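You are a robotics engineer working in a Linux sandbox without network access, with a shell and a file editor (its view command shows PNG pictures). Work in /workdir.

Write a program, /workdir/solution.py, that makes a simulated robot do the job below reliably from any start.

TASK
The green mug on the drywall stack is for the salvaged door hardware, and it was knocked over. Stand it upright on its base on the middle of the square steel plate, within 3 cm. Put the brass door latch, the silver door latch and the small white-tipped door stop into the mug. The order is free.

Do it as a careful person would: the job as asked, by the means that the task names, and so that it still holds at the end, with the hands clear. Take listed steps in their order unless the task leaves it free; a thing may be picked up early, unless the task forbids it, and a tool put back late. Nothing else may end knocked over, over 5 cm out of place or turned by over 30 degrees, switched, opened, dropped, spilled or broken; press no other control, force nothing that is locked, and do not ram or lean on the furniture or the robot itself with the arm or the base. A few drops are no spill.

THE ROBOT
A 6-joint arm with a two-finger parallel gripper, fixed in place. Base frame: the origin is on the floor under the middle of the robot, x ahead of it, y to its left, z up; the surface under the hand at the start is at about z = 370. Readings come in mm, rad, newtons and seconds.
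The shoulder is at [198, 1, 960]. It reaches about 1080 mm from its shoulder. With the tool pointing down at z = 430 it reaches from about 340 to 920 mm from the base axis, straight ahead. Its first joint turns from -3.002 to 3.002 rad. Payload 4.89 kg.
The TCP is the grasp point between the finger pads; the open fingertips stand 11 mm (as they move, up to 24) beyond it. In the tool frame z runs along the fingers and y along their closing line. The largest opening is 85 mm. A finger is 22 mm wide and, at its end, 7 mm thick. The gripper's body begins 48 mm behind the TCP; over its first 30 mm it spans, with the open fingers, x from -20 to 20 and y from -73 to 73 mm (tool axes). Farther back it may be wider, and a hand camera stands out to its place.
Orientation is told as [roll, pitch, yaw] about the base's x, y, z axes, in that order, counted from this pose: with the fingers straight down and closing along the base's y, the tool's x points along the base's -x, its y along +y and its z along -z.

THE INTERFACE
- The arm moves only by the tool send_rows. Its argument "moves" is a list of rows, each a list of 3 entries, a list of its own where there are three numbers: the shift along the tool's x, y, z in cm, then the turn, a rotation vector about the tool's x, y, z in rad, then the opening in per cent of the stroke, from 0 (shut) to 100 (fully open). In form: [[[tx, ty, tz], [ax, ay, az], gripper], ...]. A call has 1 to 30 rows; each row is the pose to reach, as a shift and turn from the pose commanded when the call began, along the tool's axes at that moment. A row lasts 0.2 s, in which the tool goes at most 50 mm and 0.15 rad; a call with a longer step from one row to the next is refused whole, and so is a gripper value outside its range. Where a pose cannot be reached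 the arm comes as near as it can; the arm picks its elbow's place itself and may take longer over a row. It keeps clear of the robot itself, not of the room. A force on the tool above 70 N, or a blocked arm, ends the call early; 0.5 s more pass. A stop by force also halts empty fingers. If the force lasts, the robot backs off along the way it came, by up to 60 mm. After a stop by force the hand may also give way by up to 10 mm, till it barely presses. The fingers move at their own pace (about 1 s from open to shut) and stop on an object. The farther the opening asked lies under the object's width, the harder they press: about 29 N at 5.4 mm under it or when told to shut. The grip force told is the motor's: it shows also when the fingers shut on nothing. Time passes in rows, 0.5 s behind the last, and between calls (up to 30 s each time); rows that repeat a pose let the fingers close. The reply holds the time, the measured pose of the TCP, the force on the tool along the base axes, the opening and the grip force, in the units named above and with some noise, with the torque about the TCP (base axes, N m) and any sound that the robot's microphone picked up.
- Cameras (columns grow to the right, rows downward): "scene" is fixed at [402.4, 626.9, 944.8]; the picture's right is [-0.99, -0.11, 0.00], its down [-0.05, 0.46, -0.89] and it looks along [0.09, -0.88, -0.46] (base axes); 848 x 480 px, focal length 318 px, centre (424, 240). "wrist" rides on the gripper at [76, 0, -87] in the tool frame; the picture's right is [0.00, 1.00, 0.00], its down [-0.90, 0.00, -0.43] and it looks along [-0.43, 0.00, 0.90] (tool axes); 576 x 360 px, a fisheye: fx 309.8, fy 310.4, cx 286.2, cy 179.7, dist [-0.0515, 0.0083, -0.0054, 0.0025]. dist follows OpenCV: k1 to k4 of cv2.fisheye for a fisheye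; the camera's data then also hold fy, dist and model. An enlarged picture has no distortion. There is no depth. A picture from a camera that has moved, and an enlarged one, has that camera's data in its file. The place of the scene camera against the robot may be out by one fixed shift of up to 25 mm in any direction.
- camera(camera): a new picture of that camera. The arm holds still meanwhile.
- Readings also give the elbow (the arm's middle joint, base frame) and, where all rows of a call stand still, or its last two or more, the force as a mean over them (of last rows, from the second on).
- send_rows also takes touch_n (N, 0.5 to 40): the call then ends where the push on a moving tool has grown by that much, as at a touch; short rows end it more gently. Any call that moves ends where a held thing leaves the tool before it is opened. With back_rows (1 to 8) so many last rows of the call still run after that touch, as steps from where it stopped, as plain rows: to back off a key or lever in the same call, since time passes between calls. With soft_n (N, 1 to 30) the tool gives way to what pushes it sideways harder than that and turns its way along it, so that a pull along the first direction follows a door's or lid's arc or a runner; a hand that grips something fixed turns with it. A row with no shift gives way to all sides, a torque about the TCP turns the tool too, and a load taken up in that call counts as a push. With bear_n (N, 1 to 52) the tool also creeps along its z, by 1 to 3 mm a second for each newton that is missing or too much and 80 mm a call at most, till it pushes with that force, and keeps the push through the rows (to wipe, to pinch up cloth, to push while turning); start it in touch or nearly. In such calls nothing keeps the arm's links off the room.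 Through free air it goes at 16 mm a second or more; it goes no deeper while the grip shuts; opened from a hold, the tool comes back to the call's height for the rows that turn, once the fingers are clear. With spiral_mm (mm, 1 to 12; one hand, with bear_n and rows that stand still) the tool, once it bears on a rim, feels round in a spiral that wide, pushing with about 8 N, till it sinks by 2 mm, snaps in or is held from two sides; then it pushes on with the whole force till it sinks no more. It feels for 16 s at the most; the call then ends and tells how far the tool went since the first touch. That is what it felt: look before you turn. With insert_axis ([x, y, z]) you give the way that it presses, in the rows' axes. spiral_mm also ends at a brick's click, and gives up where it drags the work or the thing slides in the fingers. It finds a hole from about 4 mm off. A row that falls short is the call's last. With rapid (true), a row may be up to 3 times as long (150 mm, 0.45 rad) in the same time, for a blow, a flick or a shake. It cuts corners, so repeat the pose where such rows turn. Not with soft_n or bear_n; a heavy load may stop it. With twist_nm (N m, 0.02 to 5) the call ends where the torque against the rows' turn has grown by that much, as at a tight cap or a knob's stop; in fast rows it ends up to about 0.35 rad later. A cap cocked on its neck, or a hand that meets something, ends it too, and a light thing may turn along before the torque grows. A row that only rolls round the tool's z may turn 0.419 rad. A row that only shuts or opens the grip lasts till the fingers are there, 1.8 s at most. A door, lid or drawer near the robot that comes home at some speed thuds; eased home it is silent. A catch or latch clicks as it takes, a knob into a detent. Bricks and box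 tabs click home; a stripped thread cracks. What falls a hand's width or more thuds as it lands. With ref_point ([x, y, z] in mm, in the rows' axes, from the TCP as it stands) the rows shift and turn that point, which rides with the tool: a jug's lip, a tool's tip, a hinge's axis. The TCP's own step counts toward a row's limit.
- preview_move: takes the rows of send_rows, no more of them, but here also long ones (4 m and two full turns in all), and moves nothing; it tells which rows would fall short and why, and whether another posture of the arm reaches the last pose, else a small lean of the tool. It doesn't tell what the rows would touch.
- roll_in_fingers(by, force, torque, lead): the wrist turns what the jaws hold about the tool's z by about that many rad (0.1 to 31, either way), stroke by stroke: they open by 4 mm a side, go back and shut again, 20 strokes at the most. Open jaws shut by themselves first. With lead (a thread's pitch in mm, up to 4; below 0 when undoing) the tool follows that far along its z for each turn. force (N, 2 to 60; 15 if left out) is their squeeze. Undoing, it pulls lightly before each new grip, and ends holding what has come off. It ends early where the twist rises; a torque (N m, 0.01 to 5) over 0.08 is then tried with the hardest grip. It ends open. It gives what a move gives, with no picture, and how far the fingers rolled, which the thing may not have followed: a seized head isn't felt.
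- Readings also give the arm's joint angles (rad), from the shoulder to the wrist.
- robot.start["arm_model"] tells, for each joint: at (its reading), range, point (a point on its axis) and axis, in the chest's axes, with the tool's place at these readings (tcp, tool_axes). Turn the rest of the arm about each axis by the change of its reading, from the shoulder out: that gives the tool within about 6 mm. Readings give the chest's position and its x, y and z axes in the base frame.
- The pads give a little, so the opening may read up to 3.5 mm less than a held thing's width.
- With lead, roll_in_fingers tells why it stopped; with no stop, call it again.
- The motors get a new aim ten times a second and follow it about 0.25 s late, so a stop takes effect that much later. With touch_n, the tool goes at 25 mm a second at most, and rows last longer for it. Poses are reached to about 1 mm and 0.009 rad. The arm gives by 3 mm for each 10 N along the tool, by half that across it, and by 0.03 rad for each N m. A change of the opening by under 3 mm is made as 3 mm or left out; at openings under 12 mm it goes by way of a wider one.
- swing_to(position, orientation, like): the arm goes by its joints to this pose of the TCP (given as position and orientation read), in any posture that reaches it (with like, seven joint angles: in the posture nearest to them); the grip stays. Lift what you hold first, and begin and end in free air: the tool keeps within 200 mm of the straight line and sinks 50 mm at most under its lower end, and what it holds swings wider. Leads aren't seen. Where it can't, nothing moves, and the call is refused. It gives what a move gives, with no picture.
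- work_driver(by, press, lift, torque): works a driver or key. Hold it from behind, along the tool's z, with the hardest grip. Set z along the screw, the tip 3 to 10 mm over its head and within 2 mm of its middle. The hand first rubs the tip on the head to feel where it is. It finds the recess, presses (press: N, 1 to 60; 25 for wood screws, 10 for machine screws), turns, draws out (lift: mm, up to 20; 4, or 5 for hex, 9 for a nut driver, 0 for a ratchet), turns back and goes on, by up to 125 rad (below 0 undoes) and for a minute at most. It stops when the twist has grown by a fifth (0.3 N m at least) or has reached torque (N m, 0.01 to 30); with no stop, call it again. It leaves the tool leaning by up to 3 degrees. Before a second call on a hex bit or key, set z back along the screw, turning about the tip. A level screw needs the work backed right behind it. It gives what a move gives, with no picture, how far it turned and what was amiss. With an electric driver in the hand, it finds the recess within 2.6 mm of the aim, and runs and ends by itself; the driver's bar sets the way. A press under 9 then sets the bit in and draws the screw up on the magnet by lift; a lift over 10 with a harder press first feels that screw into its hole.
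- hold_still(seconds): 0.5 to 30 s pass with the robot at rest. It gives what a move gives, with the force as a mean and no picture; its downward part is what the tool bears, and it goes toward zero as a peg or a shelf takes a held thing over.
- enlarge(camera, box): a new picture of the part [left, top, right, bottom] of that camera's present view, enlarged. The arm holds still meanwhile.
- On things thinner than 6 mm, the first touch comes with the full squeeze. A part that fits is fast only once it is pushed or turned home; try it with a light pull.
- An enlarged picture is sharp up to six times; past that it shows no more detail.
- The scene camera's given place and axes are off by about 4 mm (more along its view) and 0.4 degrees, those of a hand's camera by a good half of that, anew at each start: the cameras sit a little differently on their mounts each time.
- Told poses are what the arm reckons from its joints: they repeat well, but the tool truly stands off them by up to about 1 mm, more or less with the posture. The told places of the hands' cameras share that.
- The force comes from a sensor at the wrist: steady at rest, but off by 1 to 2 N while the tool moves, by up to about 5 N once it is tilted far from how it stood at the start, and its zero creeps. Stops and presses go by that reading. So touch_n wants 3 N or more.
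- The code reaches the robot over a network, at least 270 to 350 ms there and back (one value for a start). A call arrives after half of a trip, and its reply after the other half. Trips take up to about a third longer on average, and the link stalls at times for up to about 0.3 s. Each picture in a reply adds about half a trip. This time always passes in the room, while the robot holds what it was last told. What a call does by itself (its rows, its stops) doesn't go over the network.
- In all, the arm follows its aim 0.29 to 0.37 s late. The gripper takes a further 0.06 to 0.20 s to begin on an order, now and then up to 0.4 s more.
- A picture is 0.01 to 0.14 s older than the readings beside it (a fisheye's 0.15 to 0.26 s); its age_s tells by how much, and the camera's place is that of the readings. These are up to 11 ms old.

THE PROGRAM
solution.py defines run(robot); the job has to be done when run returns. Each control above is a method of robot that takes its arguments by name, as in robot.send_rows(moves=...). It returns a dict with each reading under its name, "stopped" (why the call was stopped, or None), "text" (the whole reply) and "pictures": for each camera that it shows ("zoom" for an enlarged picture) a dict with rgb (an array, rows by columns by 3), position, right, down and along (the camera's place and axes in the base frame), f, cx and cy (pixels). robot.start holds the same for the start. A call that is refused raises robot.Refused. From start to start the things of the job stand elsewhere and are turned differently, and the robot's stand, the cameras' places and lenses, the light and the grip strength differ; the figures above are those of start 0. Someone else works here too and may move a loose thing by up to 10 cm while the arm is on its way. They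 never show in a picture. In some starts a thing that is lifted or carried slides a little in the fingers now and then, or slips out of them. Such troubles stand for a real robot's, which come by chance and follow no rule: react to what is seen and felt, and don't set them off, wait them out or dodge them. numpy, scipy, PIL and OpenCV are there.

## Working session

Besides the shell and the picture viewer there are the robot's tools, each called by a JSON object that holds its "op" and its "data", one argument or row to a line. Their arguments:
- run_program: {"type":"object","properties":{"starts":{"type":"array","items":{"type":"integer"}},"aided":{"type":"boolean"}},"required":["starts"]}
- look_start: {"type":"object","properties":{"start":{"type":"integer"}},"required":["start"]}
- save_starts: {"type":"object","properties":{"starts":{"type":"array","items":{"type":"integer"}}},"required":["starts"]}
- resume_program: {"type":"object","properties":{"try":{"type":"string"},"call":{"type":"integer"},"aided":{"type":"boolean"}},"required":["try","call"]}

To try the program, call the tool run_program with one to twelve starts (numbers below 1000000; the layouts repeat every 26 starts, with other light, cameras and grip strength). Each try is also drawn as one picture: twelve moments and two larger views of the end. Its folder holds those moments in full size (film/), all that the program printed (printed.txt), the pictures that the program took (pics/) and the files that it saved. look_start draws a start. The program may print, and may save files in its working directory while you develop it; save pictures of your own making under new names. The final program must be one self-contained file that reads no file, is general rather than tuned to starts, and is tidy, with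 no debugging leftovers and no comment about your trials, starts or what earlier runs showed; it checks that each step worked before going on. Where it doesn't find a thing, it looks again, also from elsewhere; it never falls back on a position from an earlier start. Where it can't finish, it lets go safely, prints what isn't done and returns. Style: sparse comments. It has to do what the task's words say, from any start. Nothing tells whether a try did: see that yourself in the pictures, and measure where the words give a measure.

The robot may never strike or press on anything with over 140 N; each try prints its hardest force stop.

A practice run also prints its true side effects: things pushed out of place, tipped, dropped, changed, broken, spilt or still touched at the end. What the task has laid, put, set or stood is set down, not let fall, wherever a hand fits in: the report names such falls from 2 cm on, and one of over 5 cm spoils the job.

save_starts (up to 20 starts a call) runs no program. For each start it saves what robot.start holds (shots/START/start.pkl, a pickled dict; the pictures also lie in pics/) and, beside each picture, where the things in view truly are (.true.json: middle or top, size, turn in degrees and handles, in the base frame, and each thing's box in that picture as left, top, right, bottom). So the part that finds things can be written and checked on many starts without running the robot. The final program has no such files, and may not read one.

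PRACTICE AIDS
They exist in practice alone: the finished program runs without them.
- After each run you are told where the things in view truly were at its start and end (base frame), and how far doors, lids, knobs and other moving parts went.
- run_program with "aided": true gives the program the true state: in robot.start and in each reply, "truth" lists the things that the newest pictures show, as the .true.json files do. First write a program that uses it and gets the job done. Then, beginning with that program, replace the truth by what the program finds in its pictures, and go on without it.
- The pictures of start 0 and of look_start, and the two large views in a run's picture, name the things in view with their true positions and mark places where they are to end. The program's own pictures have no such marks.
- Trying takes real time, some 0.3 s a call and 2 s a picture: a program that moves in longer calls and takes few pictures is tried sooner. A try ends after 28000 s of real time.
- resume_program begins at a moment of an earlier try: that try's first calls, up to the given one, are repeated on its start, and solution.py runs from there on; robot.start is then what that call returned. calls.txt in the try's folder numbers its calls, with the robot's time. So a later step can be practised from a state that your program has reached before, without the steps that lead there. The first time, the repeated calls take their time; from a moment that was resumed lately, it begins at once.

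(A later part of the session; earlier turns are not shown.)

```bash
cd /workdir && ls && wc -l src/*.py dev.py t15.py
```

```text
dev.py
grid.py
mock.py
mont.py
pics
runs
shots
solution.py
src
start0
t1.py
t10.py
t11.py
t12.py
t13.py
t14.py
t15.py
t2.py
t3.py
t4.py
t5.py
t6.py
t7.py
t8.py
t9.py
tab.py
   37 src/cam.py
   22 src/e1.py
   19 src/e2.py
  148 src/e3.py
   43 src/e4.py
   62 src/exp_motion.py
   82 src/find.py
  109 src/hand.py
  162 src/kin.py
   99 src/room.py
  195 src/shapes.py
   78 src/view.py
   19 src/x_room.py
   50 dev.py
   21 t15.py
 1146 total
```

```bash
cd /workdir && cat src/kin.py src/shapes.py
```

```text
"""Stand the green mug on the steel plate, with both door latches and the door stop in it."""
from functools import cache
from itertools import product

import cv2
import numpy as np
from scipy import ndimage, optimize
from scipy.interpolate import CubicSpline
from scipy.spatial.transform import Rotation as Rot

TOP = 370.0  # height of the drywall stack
EX, EY, EZ = np.eye(3)
DOWN = np.diag([-1.0, 1.0, -1.0])
rad = np.radians
norm = np.linalg.norm


class Trouble(Exception):
    """A step didn't work."""


# ---------------------------------------------------------------- geometry

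def unit(v):
    v = np.asarray(v, float)
    return v / np.maximum(norm(v, axis=-1, keepdims=True), 1e-12)


def turn(axis, angle):
    return Rot.from_rotvec(unit(axis) * angle).as_matrix()


def heading(angle):
    return np.array([np.cos(angle), np.sin(angle), 0.0])


def bearing(v):
    return np.arctan2(v[1], v[0])


def wrap(angle):
    return (angle + np.pi) % (2 * np.pi) - np.pi


def between(a, b):
    return np.arccos(np.clip(unit(a) @ unit(b), -1, 1))


class Pose:
    def __init__(self, p=(0, 0, 0), R=np.eye(3)):
        self.p, self.R = np.array(p, float), R
        self.x, self.y, self.z = R.T

    @staticmethod
    def facing(p, z, x):
        z = unit(z)
        y = unit(np.cross(z, x))
        return Pose(p, np.stack([np.cross(y, z), y, z], 1))

    def __matmul__(self, other):
        return Pose(self.p + self.R @ other.p, self.R @ other.R)

    def __add__(self, shift):
        return Pose(self.p + shift, self.R)

    def __call__(self, points):
        return points @ self.R.T + self.p

    def inv(self):
        return Pose(-self.p @ self.R, self.R.T)

    def turned(self, axis, angle, about=None):
        about, R = self.p if about is None else about, turn(axis, angle)
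        return Pose(about + R @ (self.p - about), R @ self.R)

    def gap(self, other):
        return norm(self.p - other.p), np.arccos(np.clip((np.sum(self.R * other.R) - 1) / 2, -1, 1))

    def toward(self, other, t):
        v = Rot.from_matrix(self.R.T @ other.R).as_rotvec()
        return Pose(self.p + (other.p - self.p) * t, self.R @ Rot.from_rotvec(v * t).as_matrix())


def line(a, b, step=8.0, swing=0.06):
    far, angle = a.gap(b)
    n = int(max(far / step, angle / swing)) + 1
    return [a.toward(b, (i + 1) / n) for i in range(n)]


class Arm:
    """Closed-form kinematics, elbow up, with the lengths of the robot's own model."""

    def __init__(self, start):
        model, real = start["arm_model"], [0, 1, 3, 4, 5, 6]
        pt, ax = np.array(model["point"])[real], np.array(model["axis"])[real]
        self.low, self.high = np.array(model["range"])[real].T
        self.base = np.array(start["chest position"]) + [pt[0, 0], pt[0, 1], pt[1, 2]]
        self.upper = norm(np.cross(pt[2] - pt[1], ax[1]))
        self.fore = norm(np.cross(pt[3] - pt[2], ax[1]))
        self.side = (pt[4] - pt[0]) @ ax[1]
        self.wrist = abs((pt[5] - pt[3]) @ ax[4])
        self.hand = (np.array(model["tcp"]) - pt[4]) @ ax[5]

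    def joints(self, pose):
        """Joint angles for a TCP pose, or None where it is out of reach."""
        w = pose.p - self.hand * pose.z - self.base
        out = np.hypot(w[0], w[1])
        if out < self.side + 20:
            return None
        q1 = bearing(w) - np.arcsin(self.side / out)
        f, n = heading(q1), heading(q1 + np.pi / 2)
        u = unit(np.cross(pose.z, n))
        w = w - self.wrist * u
        a, b = w @ f, w[2]
        c = (a * a + b * b - self.upper ** 2 - self.fore ** 2) / (2 * self.upper * self.fore)
        if abs(c) > 1:
            return None
        q3 = np.arccos(c)
        q2 = np.arctan2(a, b) - np.arctan2(self.fore * np.sin(q3), self.upper + self.fore * c)
        q4 = q2 + q3 - np.arctan2(-u[2], u @ f)
        q6 = np.arctan2(pose.y @ u, -pose.x @ u)
        return np.array([q1, q2, q3, q4, between(pose.z, n), q6])

    def slack(self, pose):
        """Angle left to the nearest joint stop or wrist singularity; below 0 out of reach."""
        q = self.joints(pose)
        if q is None:
            return -1.0
        return min((q - self.low).min(), (self.high - q).min(), q[4] - 0.25, 2.89 - q[4])

    def wrist_angles(self, pose):
        q = self.joints(pose)
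        return np.array([q[1] + q[2] - q[3], q[4], q[5]])

    def pose_at(self, p, wrist):
        """The tool at p with the given wrist pitch, bend and roll."""
        pitch, bend, roll = wrist
        v = p - self.base
        offset = (self.side + self.hand * np.cos(bend)) / np.hypot(v[0], v[1])
        q1 = bearing(v) - np.arcsin(np.clip(offset, -1, 1))
        f, n = heading(q1), heading(q1 + np.pi / 2)
        u = f * np.cos(pitch) - EZ * np.sin(pitch)
        z = np.cross(n, u) * np.sin(bend) + n * np.cos(bend)
        return Pose.facing(p, z, -u * np.cos(roll) - np.cross(z, u) * np.sin(roll))

    def links(self, pose):
        """Points along the wrist and the forearm."""
        q = self.joints(pose)
        f, n = heading(q[0]), heading(q[0] + np.pi / 2)
        u = unit(np.cross(pose.z, n))
        third = pose.p - self.hand * pose.z
        second = third - self.wrist * u
        first = second - (self.side - 7) * n
        elbow = first - self.fore * (np.sin(q[1] + q[2]) * f + np.cos(q[1] + q[2]) * EZ)
        legs = [(third - 15 * pose.z, third), (third, second - 15 * u), (second, first - 15 * n), (first, elbow)]
        return np.vstack([np.linspace(a, b, 5) for a, b in legs])

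    def reach(self, p):
        return norm((p - self.base)[..., :2], axis=-1)

    def outward(self, p):
        return bearing(p - self.base)


# ---------------------------------------------------------------- shapes

def span(a, b, step):
    return np.linspace(a, b, int(np.ceil(abs(b - a) / step)) + 1)


def circle(r, z, n):
    a = np.arange(n) * 2 * np.pi / n
    return np.stack([r * np.cos(a), r * np.sin(a), np.full(n, z)], 1)


class Box:
    def __init__(self, x, y, z):
        self.lo, self.hi = np.sort(np.array([x, y, z], float)).T

    def distance(self, pts):
        d = np.maximum(self.lo - pts, pts - self.hi)
        return norm(np.maximum(d, 0), axis=-1) + np.minimum(d.max(-1), 0)

    def skin(self, step):
        pts = np.array(list(product(*(span(a, b, step) for a, b in zip(self.lo, self.hi)))))
        return pts[self.distance(pts) > -1e-6]

    def edges(self, eye, step):
        """Points, directions and weights of the edges that face the eye."""
        ends = np.array([self.lo, self.hi])
        for k, s, t in product(range(3), (0, 1), (0, 1)):
            i, j = (k + 1) % 3, (k + 2) % 3
            lit = int((eye[i] > ends[s, i]) == s) + int((eye[j] > ends[t, j]) == t)
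            if lit and self.hi[k] - self.lo[k] > 4:
                along = span(self.lo[k] + 1.5, self.hi[k] - 1.5, step)
                pts = np.zeros((len(along), 3))
                pts[:, k], pts[:, i], pts[:, j] = along, ends[s, i], ends[t, j]
                yield pts, np.tile(np.eye(3)[k], (len(pts), 1)), 1.0 if lit == 1 else 0.4


class Rod:
    """A round part along z, with radius r0 at z0 and r1 at z1; hollow inside `bore`."""

    def __init__(self, z0, z1, r0, r1=None, bore=0.0):
        self.z0, self.z1, self.r0, self.r1, self.bore = z0, z1, r0, r1 or r0, bore

    def radius(self, z):
        return np.interp(z, [self.z0, self.z1], [self.r0, self.r1])

    def distance(self, pts):
        z = pts[..., 2]
        a = np.hypot(pts[..., 0], pts[..., 1]) - self.radius(z)
        if self.bore:
            a = np.maximum(a, self.bore - self.r1 - a)
        b = np.maximum(self.z0 - z, z - self.z1)
        return np.hypot(np.maximum(a, 0), np.maximum(b, 0)) + np.minimum(np.maximum(a, b), 0)

    def skin(self, step):
        n = max(8, int(6.3 * self.r0 / step))
        return np.vstack([circle(self.radius(z), z, n) for z in span(self.z0, self.z1, step)])

    def edges(self, eye, step):
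        z = span(self.z0 + 1.5, self.z1 - 1.5, step)
        spread = np.arccos(min(1.0, self.r0 / max(np.hypot(eye[0], eye[1]), 1e-6)))
        for side in (-1, 1) if spread > 0.5 else ():
            pts = np.outer(self.radius(z), heading(bearing(eye) + side * spread)) + np.outer(z, EZ)
            yield pts, np.tile(EZ, (len(z), 1)), 1.0
        for r, z, cap_lit in ((self.r0, self.z0, eye[2] < self.z0), (self.r1, self.z1, eye[2] > self.z1)):
            pts = circle(r, z, max(12, int(6.3 * r / step)))
            side_lit = pts[:, :2] @ eye[:2] > r * r
            for part, weight in ((side_lit != cap_lit, 1.0), (side_lit & cap_lit, 0.4)):
                yield pts[part], np.cross(EZ, pts[part]) / r, weight


class Disc(Rod):
    """A round part that adds no edges of its own."""

    def edges(self, eye, step):
        return ()


class Wire:
    """A bent round bar through the given points."""

    def __init__(self, points, r):
        points = np.array(points, float)
        self.beads = CubicSpline(np.arange(len(points)), points)(np.linspace(0, len(points) - 1, 26))
        self.r = r

    def distance(self, pts):
        return norm(pts[..., None, :] - self.beads, axis=-1).min(-1) - self.r

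    def skin(self, step):
        return (self.beads[::2, None] + self.r * np.vstack([np.eye(3), -np.eye(3)])).reshape(-1, 3)

    def edges(self, eye, step):
        ways = unit(np.gradient(self.beads, axis=0))
        across = unit(np.cross(ways, eye - self.beads))
        for side in (-1, 1):
            yield self.beads + side * self.r * across, ways, 4 / step


class Shape:
    def __init__(self, *parts):
        self.parts = parts
        self.clouds = [part.skin(8.0) for part in parts]
        self.skin = np.vstack(self.clouds)
        self.size = norm(self.skin, axis=1).max()

    def distance(self, pts):
        return np.min([part.distance(pts) for part in self.parts], axis=0)

    def sight_gap(self, pts, eye, depths):
        """How near the lines of sight come to the shape, at these depths before the points."""
        return self.distance(pts + unit(eye - pts) * depths[:, None, None]).min(0)

    def exposed(self, pts, eye):
        return self.sight_gap(pts, eye, np.geomspace(2, 2 * self.size, 16)) > -0.4

    def edges(self, eye, step, gap=3.0):
        """Points, directions and weights of the edges that the eye sees, and points a gap outside them."""
        found = [(p, d, np.full(len(p), w)) for part in self.parts for p, d, w in part.edges(eye, step)]
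        pts, ways, weights = map(np.concatenate, zip(*found))
        seen = self.exposed(pts, eye)
        across = np.cross(ways, unit(eye - pts))[seen]
        pts, ways, weights = pts[seen], ways[seen], weights[seen] * norm(across, axis=1)
        depths = np.geomspace(3, 2 * self.size, 9)
        around = np.vstack([pts + gap * unit(across), pts - gap * unit(across)])
        return pts, ways, weights, around[self.sight_gap(around, eye, np.r_[-depths, 0, depths]) > 0.8 * gap]


# Each shape has its middle at the origin and its long axis along z.
RIM, FLOOR, BORE, FACE = 47.5, -41.0, 35.3, 26.5
MUG = Shape(Rod(-45.5, RIM, 38, 40, bore=BORE), Disc(-RIM, FLOOR, 36),
            Wire([(42, 0, 24.5), (53, 0, 32), (66, 0, 25.5), (72.7, 0, 7), (66, 0, -12), (53, 0, -26), (42, 0, -33)], 5.3))
LATCH = Shape(Rod(-36.3, 24, 10.6), Box((-12.2, 12.2), (-27.5, 27.5), (24, FACE)), Box((-6.5, 6.5), (-6.6, 6.6), (FACE, 37.3)))
STOP = Shape(Rod(-27, -21.5, 13.3, 11), Rod(-21.5, 16, 4.3), Rod(16, 27, 6.8))
PLATE = Shape(Box((-50.3, 50.3), (-50.3, 50.3), (-1.5, 1.5)))


class Thing:
    def __init__(self, name, shape):
        self.name, self.shape = name, shape
        self.pose = None

    def clouds(self, pose=None):
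        return [(pose or self.pose)(cloud) for cloud in self.shape.clouds]

    def upright(self):
        return self.pose.z[2] > 0.97


OPEN = 85.0


def tip(width):
    """How far the fingertips stand beyond the TCP at this opening."""
    return np.sqrt(57.5 ** 2 - (width / 2 - 5.7) ** 2) - 33.0


def fingers(width):
    h, t = width / 2, tip(width)
    return [Box((-x, x), (s * (h + a), s * (h + b)), (t - c, t - d))
            for s in (-1, 1)
            for x, a, b, c, d in ((11, 0, 7.5, 37.5, 0), (9, 7.5, 13.5, 39, 7), (13.5, 0, 20, 57, 39), (13.5, 20, 32, 57, 43))]


HAND_BODY = [part.skin(14.0) for part in (
    Box((-18, 18), (-22, 22), (-62, -49)), Box((-19, 19), (-43, 43), (-104, -62)), Rod(-230, -100, 43),
    Box((60, 104), (-17, 17), (-122, -80)), Box((-59, -40), (-18, 18), (-126, -80)))]


class Pads:
    """The edges of the open finger pads, as the wrist camera sees them."""
    size = 45.0
    LINES = [((-11, 0, -26), (-11, 0, 6)), ((-6, 0, 11.15), (6, 0, 11.15)), ((10.3, 0.5, 8.75), (10.3, 6.1, 8.75)),
             ((11, 6.6, -26), (11, 6.6, 7)), ((11, 1.5, -26), (11, 1.5, 7)), ((11, 1.5, -26.3), (11, 6.6, -26.3))]

    def edges(self, eye, step, gap):
        ends = np.array([(np.array(ends) + 42.65 * EY) * [1, side, 1] for ends in self.LINES for side in (-1, 1)])
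        pts = np.linspace(ends[:, 0], ends[:, 1], 8).reshape(-1, 3)
        return pts, np.tile(unit(ends[:, 1] - ends[:, 0]), (8, 1)), np.ones(len(pts)), np.zeros((0, 3))


@cache
def hand_clouds(width):
    """Points on the outside of each part of the hand, in the tool frame."""
    h, t = width / 2, tip(width)
    links = [np.vstack([np.linspace((x, s * a, b), (x, s * c, d), 6) + r * way for x in (-half, half) for way in (EY, -EY, EZ)])
             for half, r, a, b, c, d in ((19.5, 6, 13, -77, h + 7.5, t - 48), (9, 8, 56 + h / 7, -66 - h / 2, h + 25, t - 53))
             for s in (-1, 1)]
    return [part.skin(6.0) for part in fingers(width)] + links + HAND_BODY


@cache
def hand_points(width):
    return np.vstack(hand_clouds(width))
```

```bash
cd /workdir && cat src/view.py src/find.py src/room.py
```

```text
# ---------------------------------------------------------------- pictures

def grown(mask, pixels):
    return cv2.distanceTransform(np.uint8(~mask), cv2.DIST_L2, 5) <= pixels


def shrunk(mask, pixels):
    return ~grown(~mask, pixels)


def slopes(image, blur):
    soft = cv2.GaussianBlur(image, None, blur)
    return np.array([np.atleast_3d(cv2.Sobel(soft, -1, *way)) / 8 for way in ((1, 0), (0, 1))])


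class View:
    """A picture with its lens and place. `open` marks the pixels that nothing known covers."""

    def __init__(self, pic, shift=np.zeros(3)):
        axes = Rot.from_matrix(np.array([pic["right"], pic["down"], pic["along"]]).T).as_matrix()
        self.pose = Pose(pic["position"] + shift, axes)
        self.f = np.array([pic["f"], pic.get("fy", pic["f"])])
        self.c = np.array([pic["cx"], pic["cy"]])
        self.lens = np.array(pic["dist"]) if pic.get("model") == "fisheye" else None
        self.log = np.log(np.float32(pic["rgb"][..., :3]) + 12)
        self.size = np.array(self.log.shape[1::-1])
        self.pixels = np.dstack(np.indices(self.log.shape[:2])[::-1])
        self.open = norm((self.pixels - self.c) / self.f, axis=-1) < (np.inf if self.lens is None else 1.0)

    def bend(self, a):
        k, s = self.lens, a * a
        return a * (1 + s * (k[0] + s * (k[1] + s * (k[2] + s * k[3]))))

    def project(self, pts):
        v = (pts - self.pose.p) @ self.pose.R
        if self.lens is None:
            return v[..., :2] / np.maximum(v[..., 2:], 1e-3) * self.f + self.c
        r = np.hypot(v[..., :1], v[..., 1:2]) + 1e-9
        return v[..., :2] / r * self.bend(np.arctan2(r, v[..., 2:])) * self.f + self.c

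    def scale(self, point):
        """Pixels per mm at the point."""
        return self.f[0] / norm(point - self.pose.p)

    def sample(self, image, px):
        flat = px.reshape(-1, px.shape[-2], 2).astype(np.float32)
        return cv2.remap(image, flat, None, cv2.INTER_LINEAR).reshape(px.shape[:-1] + image.shape[2:])

    def at(self, image, pts):
        """The pixels that the points fall on; zero outside the picture."""
        px = np.rint(self.project(pts)).astype(int)
        inside = ((px >= 0) & (px < self.size)).all(-1)
        px[~inside] = 0
        return image[px[..., 1], px[..., 0]] * inside

    def outline(self, clouds, grow):
        """Mask of the convex outlines of some point clouds, each grown by that many mm."""
        mask = np.zeros(self.open.shape, np.uint8)
        for pts in clouds:
            pts = pts[(pts - self.pose.p) @ self.pose.z > 10]
            if len(pts):
                hull = cv2.convexHull(np.int32(np.clip(self.project(pts), -9000, 9000)))
                cv2.fillConvexPoly(mask, hull, 1)
                cv2.polylines(mask, [hull], True, 1, int(2 * grow * self.scale(pts.mean(0))) + 1)
        return mask > 0

    def green(self):
        r, g, b = cv2.GaussianBlur(self.log, None, 1.0).transpose(2, 0, 1)
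        return (g - r > 0.15) & (g - b > 0.2) & self.open

    def bare(self, seeds):
        """Mask of the plain surface that most of the seed points lie on."""
        plain = (norm(slopes(self.log, 1.3), axis=0).max(-1) < 0.03) & self.open
        labels = ndimage.label(shrunk(plain, 1.5))[0]
        votes = np.bincount(self.at(labels, seeds), minlength=2)[1:]
        return grown(labels == votes.argmax() + 1, 3) & self.open & (votes.max() > 300)


# ---------------------------------------------------------------- fitting shapes to pictures

TINTS = np.float32([[1 / 3, 1, -0.5], [1 / 3, 0, 1], [1 / 3, -1, -0.5]])
KK = dict(k=14, out=0.7, eps=0.0006)


class Match:
    """Scores a shape's pose: the picture should have edges along its edges, and none just outside."""

    def __init__(self, view, shape, tints=TINTS):
        self.view, self.shape = view, shape
        image = view.log @ tints
        fine, wide = slopes(image, 1.2), slopes(image, 3.0)
        grain = np.percentile(((fine - wide) ** 2).sum(0)[view.open][::7], 35, axis=0) + KK['eps'] ** 2
        crisp = ((fine - wide) * fine / grain).sum(0).mean(-1).astype(np.float32)
        gx, gy = fine / np.sqrt(grain)
        angle = np.arctan2(2 * (gx * gy).sum(-1), (gx * gx - gy * gy).sum(-1))
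        across = np.dstack([np.cos(angle / 2), np.sin(angle / 2)])
        ridge = (crisp > view.sample(crisp, view.pixels + across)) & (crisp >= view.sample(crisp, view.pixels - across))
        strength = np.maximum(crisp, 0) ** 2
        strength *= (ridge & view.open) / (strength + KK['k'] ** 2)
        self.lines = np.float32(np.dstack([np.cos(angle), np.sin(angle), np.ones_like(angle)]) * strength[..., None])
        self.fields = {}

    def field(self, blur):
        """Nearness to edges from 0 to 1: times the cosine and sine of their doubled direction, and plain."""
        blur = round(max(blur, 1.0), 1)
        if blur not in self.fields:
            soft = cv2.GaussianBlur(self.lines, None, blur) * (2.5 * blur)
            self.fields[blur] = soft / np.maximum(soft[..., 2:], 1) * np.float32([1, 1, KK['out']])
        return self.fields[blur]

    def edges(self, pose, blur):
        return self.shape.edges(pose.inv()(self.view.pose.p), 1.5 + 1.5 * blur, 1.5 + 2.2 * blur)

    def trace(self, pose, edges):
        """Where to sample the field, and what each of its channels counts there."""
        pts, ways, weights, around = edges
        dx, dy = unit(self.view.project(pose(pts + ways)) - self.view.project(pose(pts))).T
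        counts = np.zeros((len(pts) + len(around), 3))
        counts[:len(pts), :2] = np.stack([dy * dy - dx * dx, -2 * dx * dy], 1) * weights[:, None] / weights.sum()
        counts[len(pts):, 2] = -1 / max(len(around), 1)
        return pose(np.vstack([pts, around])), counts

    def score(self, pose, edges, field):
        pts, counts = self.trace(pose, edges)
        shown = np.average(self.view.at(self.view.open, pts[:len(edges[2])]), weights=edges[2])
        return (self.view.sample(field, self.view.project(pts)) * counts).sum() / max(shown, 0.5)

    def refine(self, pose, shifts, axes, blurs):
        """Shifts and turns the pose, along and about the given directions, to the best score nearby."""
        n = len(shifts) + len(axes)
        for blur in blurs:
            edges, start = self.edges(pose, blur), pose
            field = self.field(blur * self.view.scale(pose.p))

            def moved(x):
                spin = Rot.from_rotvec(x[len(shifts):] @ np.reshape(axes, (-1, 3)) / self.shape.size)
                return Pose(start.p + x[:len(shifts)] @ shifts, spin.as_matrix() @ start.R)

            simplex = np.vstack([np.zeros(n), np.eye(n) * (0.5 + 1.5 * blur)])
            best = optimize.minimize(lambda x: -self.score(moved(x), edges, field), simplex[0], method="Nelder-Mead",
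                                     options=dict(initial_simplex=simplex, xatol=0.15 * blur, fatol=0.002))
            pose = moved(best.x)
        return -best.fun, pose

    def search(self, poses, radius, shifts=(EX, EY), axes=(EZ,)):
        """The best score and pose among the poses, each shifted by up to the radius."""
        view, blur = self.view, 0.7 + min(self.shape.size / 50, radius / 15)
        field = self.field(blur * view.scale(poses[0].p))
        grid = np.array(list(product(span(-radius, radius, 1.3 * blur), repeat=len(shifts)))) @ shifts
        hits = []
        for pose in poses:
            pts, counts = self.trace(pose, self.edges(pose, blur))
            scores = view.sample(field, view.project(pts + grid[:, None])).reshape(len(grid), -1) @ counts.ravel()
            hits.append((scores.max(), pose + grid[scores.argmax()]))
        for keep, blurs in ((6, [blur]), (2, [0.8, 0.5])):
            hits.sort(key=lambda hit: -hit[0])
            hits = [self.refine(pose, shifts, axes, blurs) for _, pose in hits[:keep]]
        return max(hits, key=lambda hit: hit[0])


# ---------------------------------------------------------------- the room

CELL = 4.0
LEVELS = np.array([0, 8, 20, 35, 50, 70, 90, 115, 150, 200, 270, 360, 750.0])


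def signed_distance(mask):
    outside, inside = (cv2.distanceTransform(np.uint8(m), cv2.DIST_L2, 5) for m in (~mask, mask))
    return np.clip(outside - inside, -1000, 1000) * CELL


class Room:
    """What is in the hand's way: the things of the job, and a height map of all else."""

    def __init__(self, arm, things):
        self.things = things
        self.corner = np.append(arm.base[:2] - 1200, TOP)
        self.cells = self.corner + CELL * np.dstack([*np.indices((601, 601)), np.zeros((601, 601))])
        self.reach = arm.reach(self.cells)
        self.stack = np.zeros(self.reach.shape, bool)
        self.views = []
        self.chart()

    def green_spots(self, views):
        """Places where most views show something green at about the mug's height, the largest first."""
        cells = self.cells[::2, ::2] + 45 * EZ
        votes = np.array([view.at(view.open + 2 * view.green(), cells) for view in views])
        labels, n = ndimage.label(((votes == 3).sum(0) > (votes == 1).sum(0)) & (self.reach[::2, ::2] < 1080))
        blobs = sorted((cells[labels == i + 1] for i in range(n)), key=len, reverse=True)
        return [blob.mean(0) for blob in blobs if len(blob) > 12]

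    def lay_out(self, views, seed):
        """Traces the stack's top: the plain surface around the seed point."""
        near = self.reach < 1200
        bare = norm(self.cells - seed, axis=-1) < 200
        for _ in range(2):
            self.views = [(view, view.bare(self.cells[bare])) for view in views]
            votes = np.array([view.at(view.open + 2 * mask, self.cells) for view, mask in self.views])
            bare = ((votes == 3).sum(0) > (votes == 1).sum(0)) & near
        labels = ndimage.label(shrunk(bare, 6))[0]
        if not labels.any():
            raise Trouble("didn't make out the stack's top")
        core = np.argwhere(labels == np.bincount(labels.ravel())[1:].argmax() + 1)
        hull = cv2.fillConvexPoly(np.zeros(near.shape, np.uint8), cv2.convexHull(np.int32(core[:, ::-1])), 1)
        self.stack = grown(hull > 0, 3) & near
        self.chart()

    def add(self, view):
        self.views.append((view, view.bare(self.cells[self.stack & (self.height == 0)])))

    def chart(self):
        """Gives each cell the height up to which no view sees past it, and no known thing explains that."""
        known = [cloud for thing in self.things if thing.pose for cloud in thing.clouds()]
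        masks = [(view, view.open * np.where(bare, 2, ~view.outline(known, 10))) for view, bare in self.views]
        self.height = np.zeros(self.stack.shape)
        i, j = np.nonzero(self.stack)
        for low, high in zip(LEVELS, LEVELS[1:]) if masks else ():
            votes = np.max([view.at(mask, self.cells[i, j] + low * EZ) for view, mask in masks], axis=0)
            self.height[i[votes == 1], j[votes == 1]] = high
            i, j = i[votes < 2], j[votes < 2]
        for thing in self.things:
            if thing.pose:
                near = norm(self.cells - thing.pose.p, axis=-1) < 150
                gaps = norm(self.cells[near][:, None, :2] - thing.pose(thing.shape.skin)[:, :2], axis=-1).min(1)
                self.height[near] *= gaps > 8
        self.height *= grown(shrunk(self.height > 0, 1.5), 2)
        beyond = signed_distance(self.stack)
        walls = np.where(beyond > 250, LEVELS[-1], beyond - 60) * (self.reach > 580)
        self.sides = np.array([signed_distance(np.maximum(self.height, walls) > low) for low in LEVELS[1:-1]])
        self.space = signed_distance((self.height > 0) | ~self.stack)

    def strangers(self):
        """Places of whatever lies on the stack unexplained; small lone things first."""
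        labels, n = ndimage.label(self.height > 0)
        depth, found = -signed_distance(labels > 0) * (self.reach < 1060), []
        for i in range(n):
            blob = labels == i + 1
            area, left = blob.sum() * CELL ** 2, depth * blob
            while area > 300 and left.max() > 8:
                deep = left > 0.6 * left.max()
                spot = self.cells[deep].mean(0) if area < 14000 else self.cells.reshape(-1, 3)[left.argmax()]
                found.append((max(area, 14000) / 20 + self.reach[deep].min(), spot))
                left *= (norm(self.cells - spot, axis=-1) > 60) & (area >= 14000)
        return [spot for _, spot in sorted(found, key=lambda item: item[0])]

    def distance(self, pts, skip=()):
        i, j = np.clip(np.rint((pts - self.corner)[:, :2] / CELL).astype(int), 0, 600).T
        side, up = self.sides[:, i, j], pts[:, 2] - TOP - LEVELS[2:, None]
        least = (np.hypot(np.maximum(side, 0), np.maximum(up, 0)) + np.minimum(np.maximum(side, up), 0)).min()
        stand = np.maximum(np.hypot(pts[:, 0], pts[:, 1]) - 190, pts[:, 2] - 1000)
        least = min(least, stand.min(), pts[:, 2].min() - TOP)
        for thing in self.things:
            if thing.pose and thing not in skip:
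                near = pts[norm(pts - thing.pose.p, axis=1) < thing.shape.size + max(least, 0)]
                if len(near):
                    least = min(least, thing.shape.distance(thing.pose.inv()(near)).min())
        return least
```

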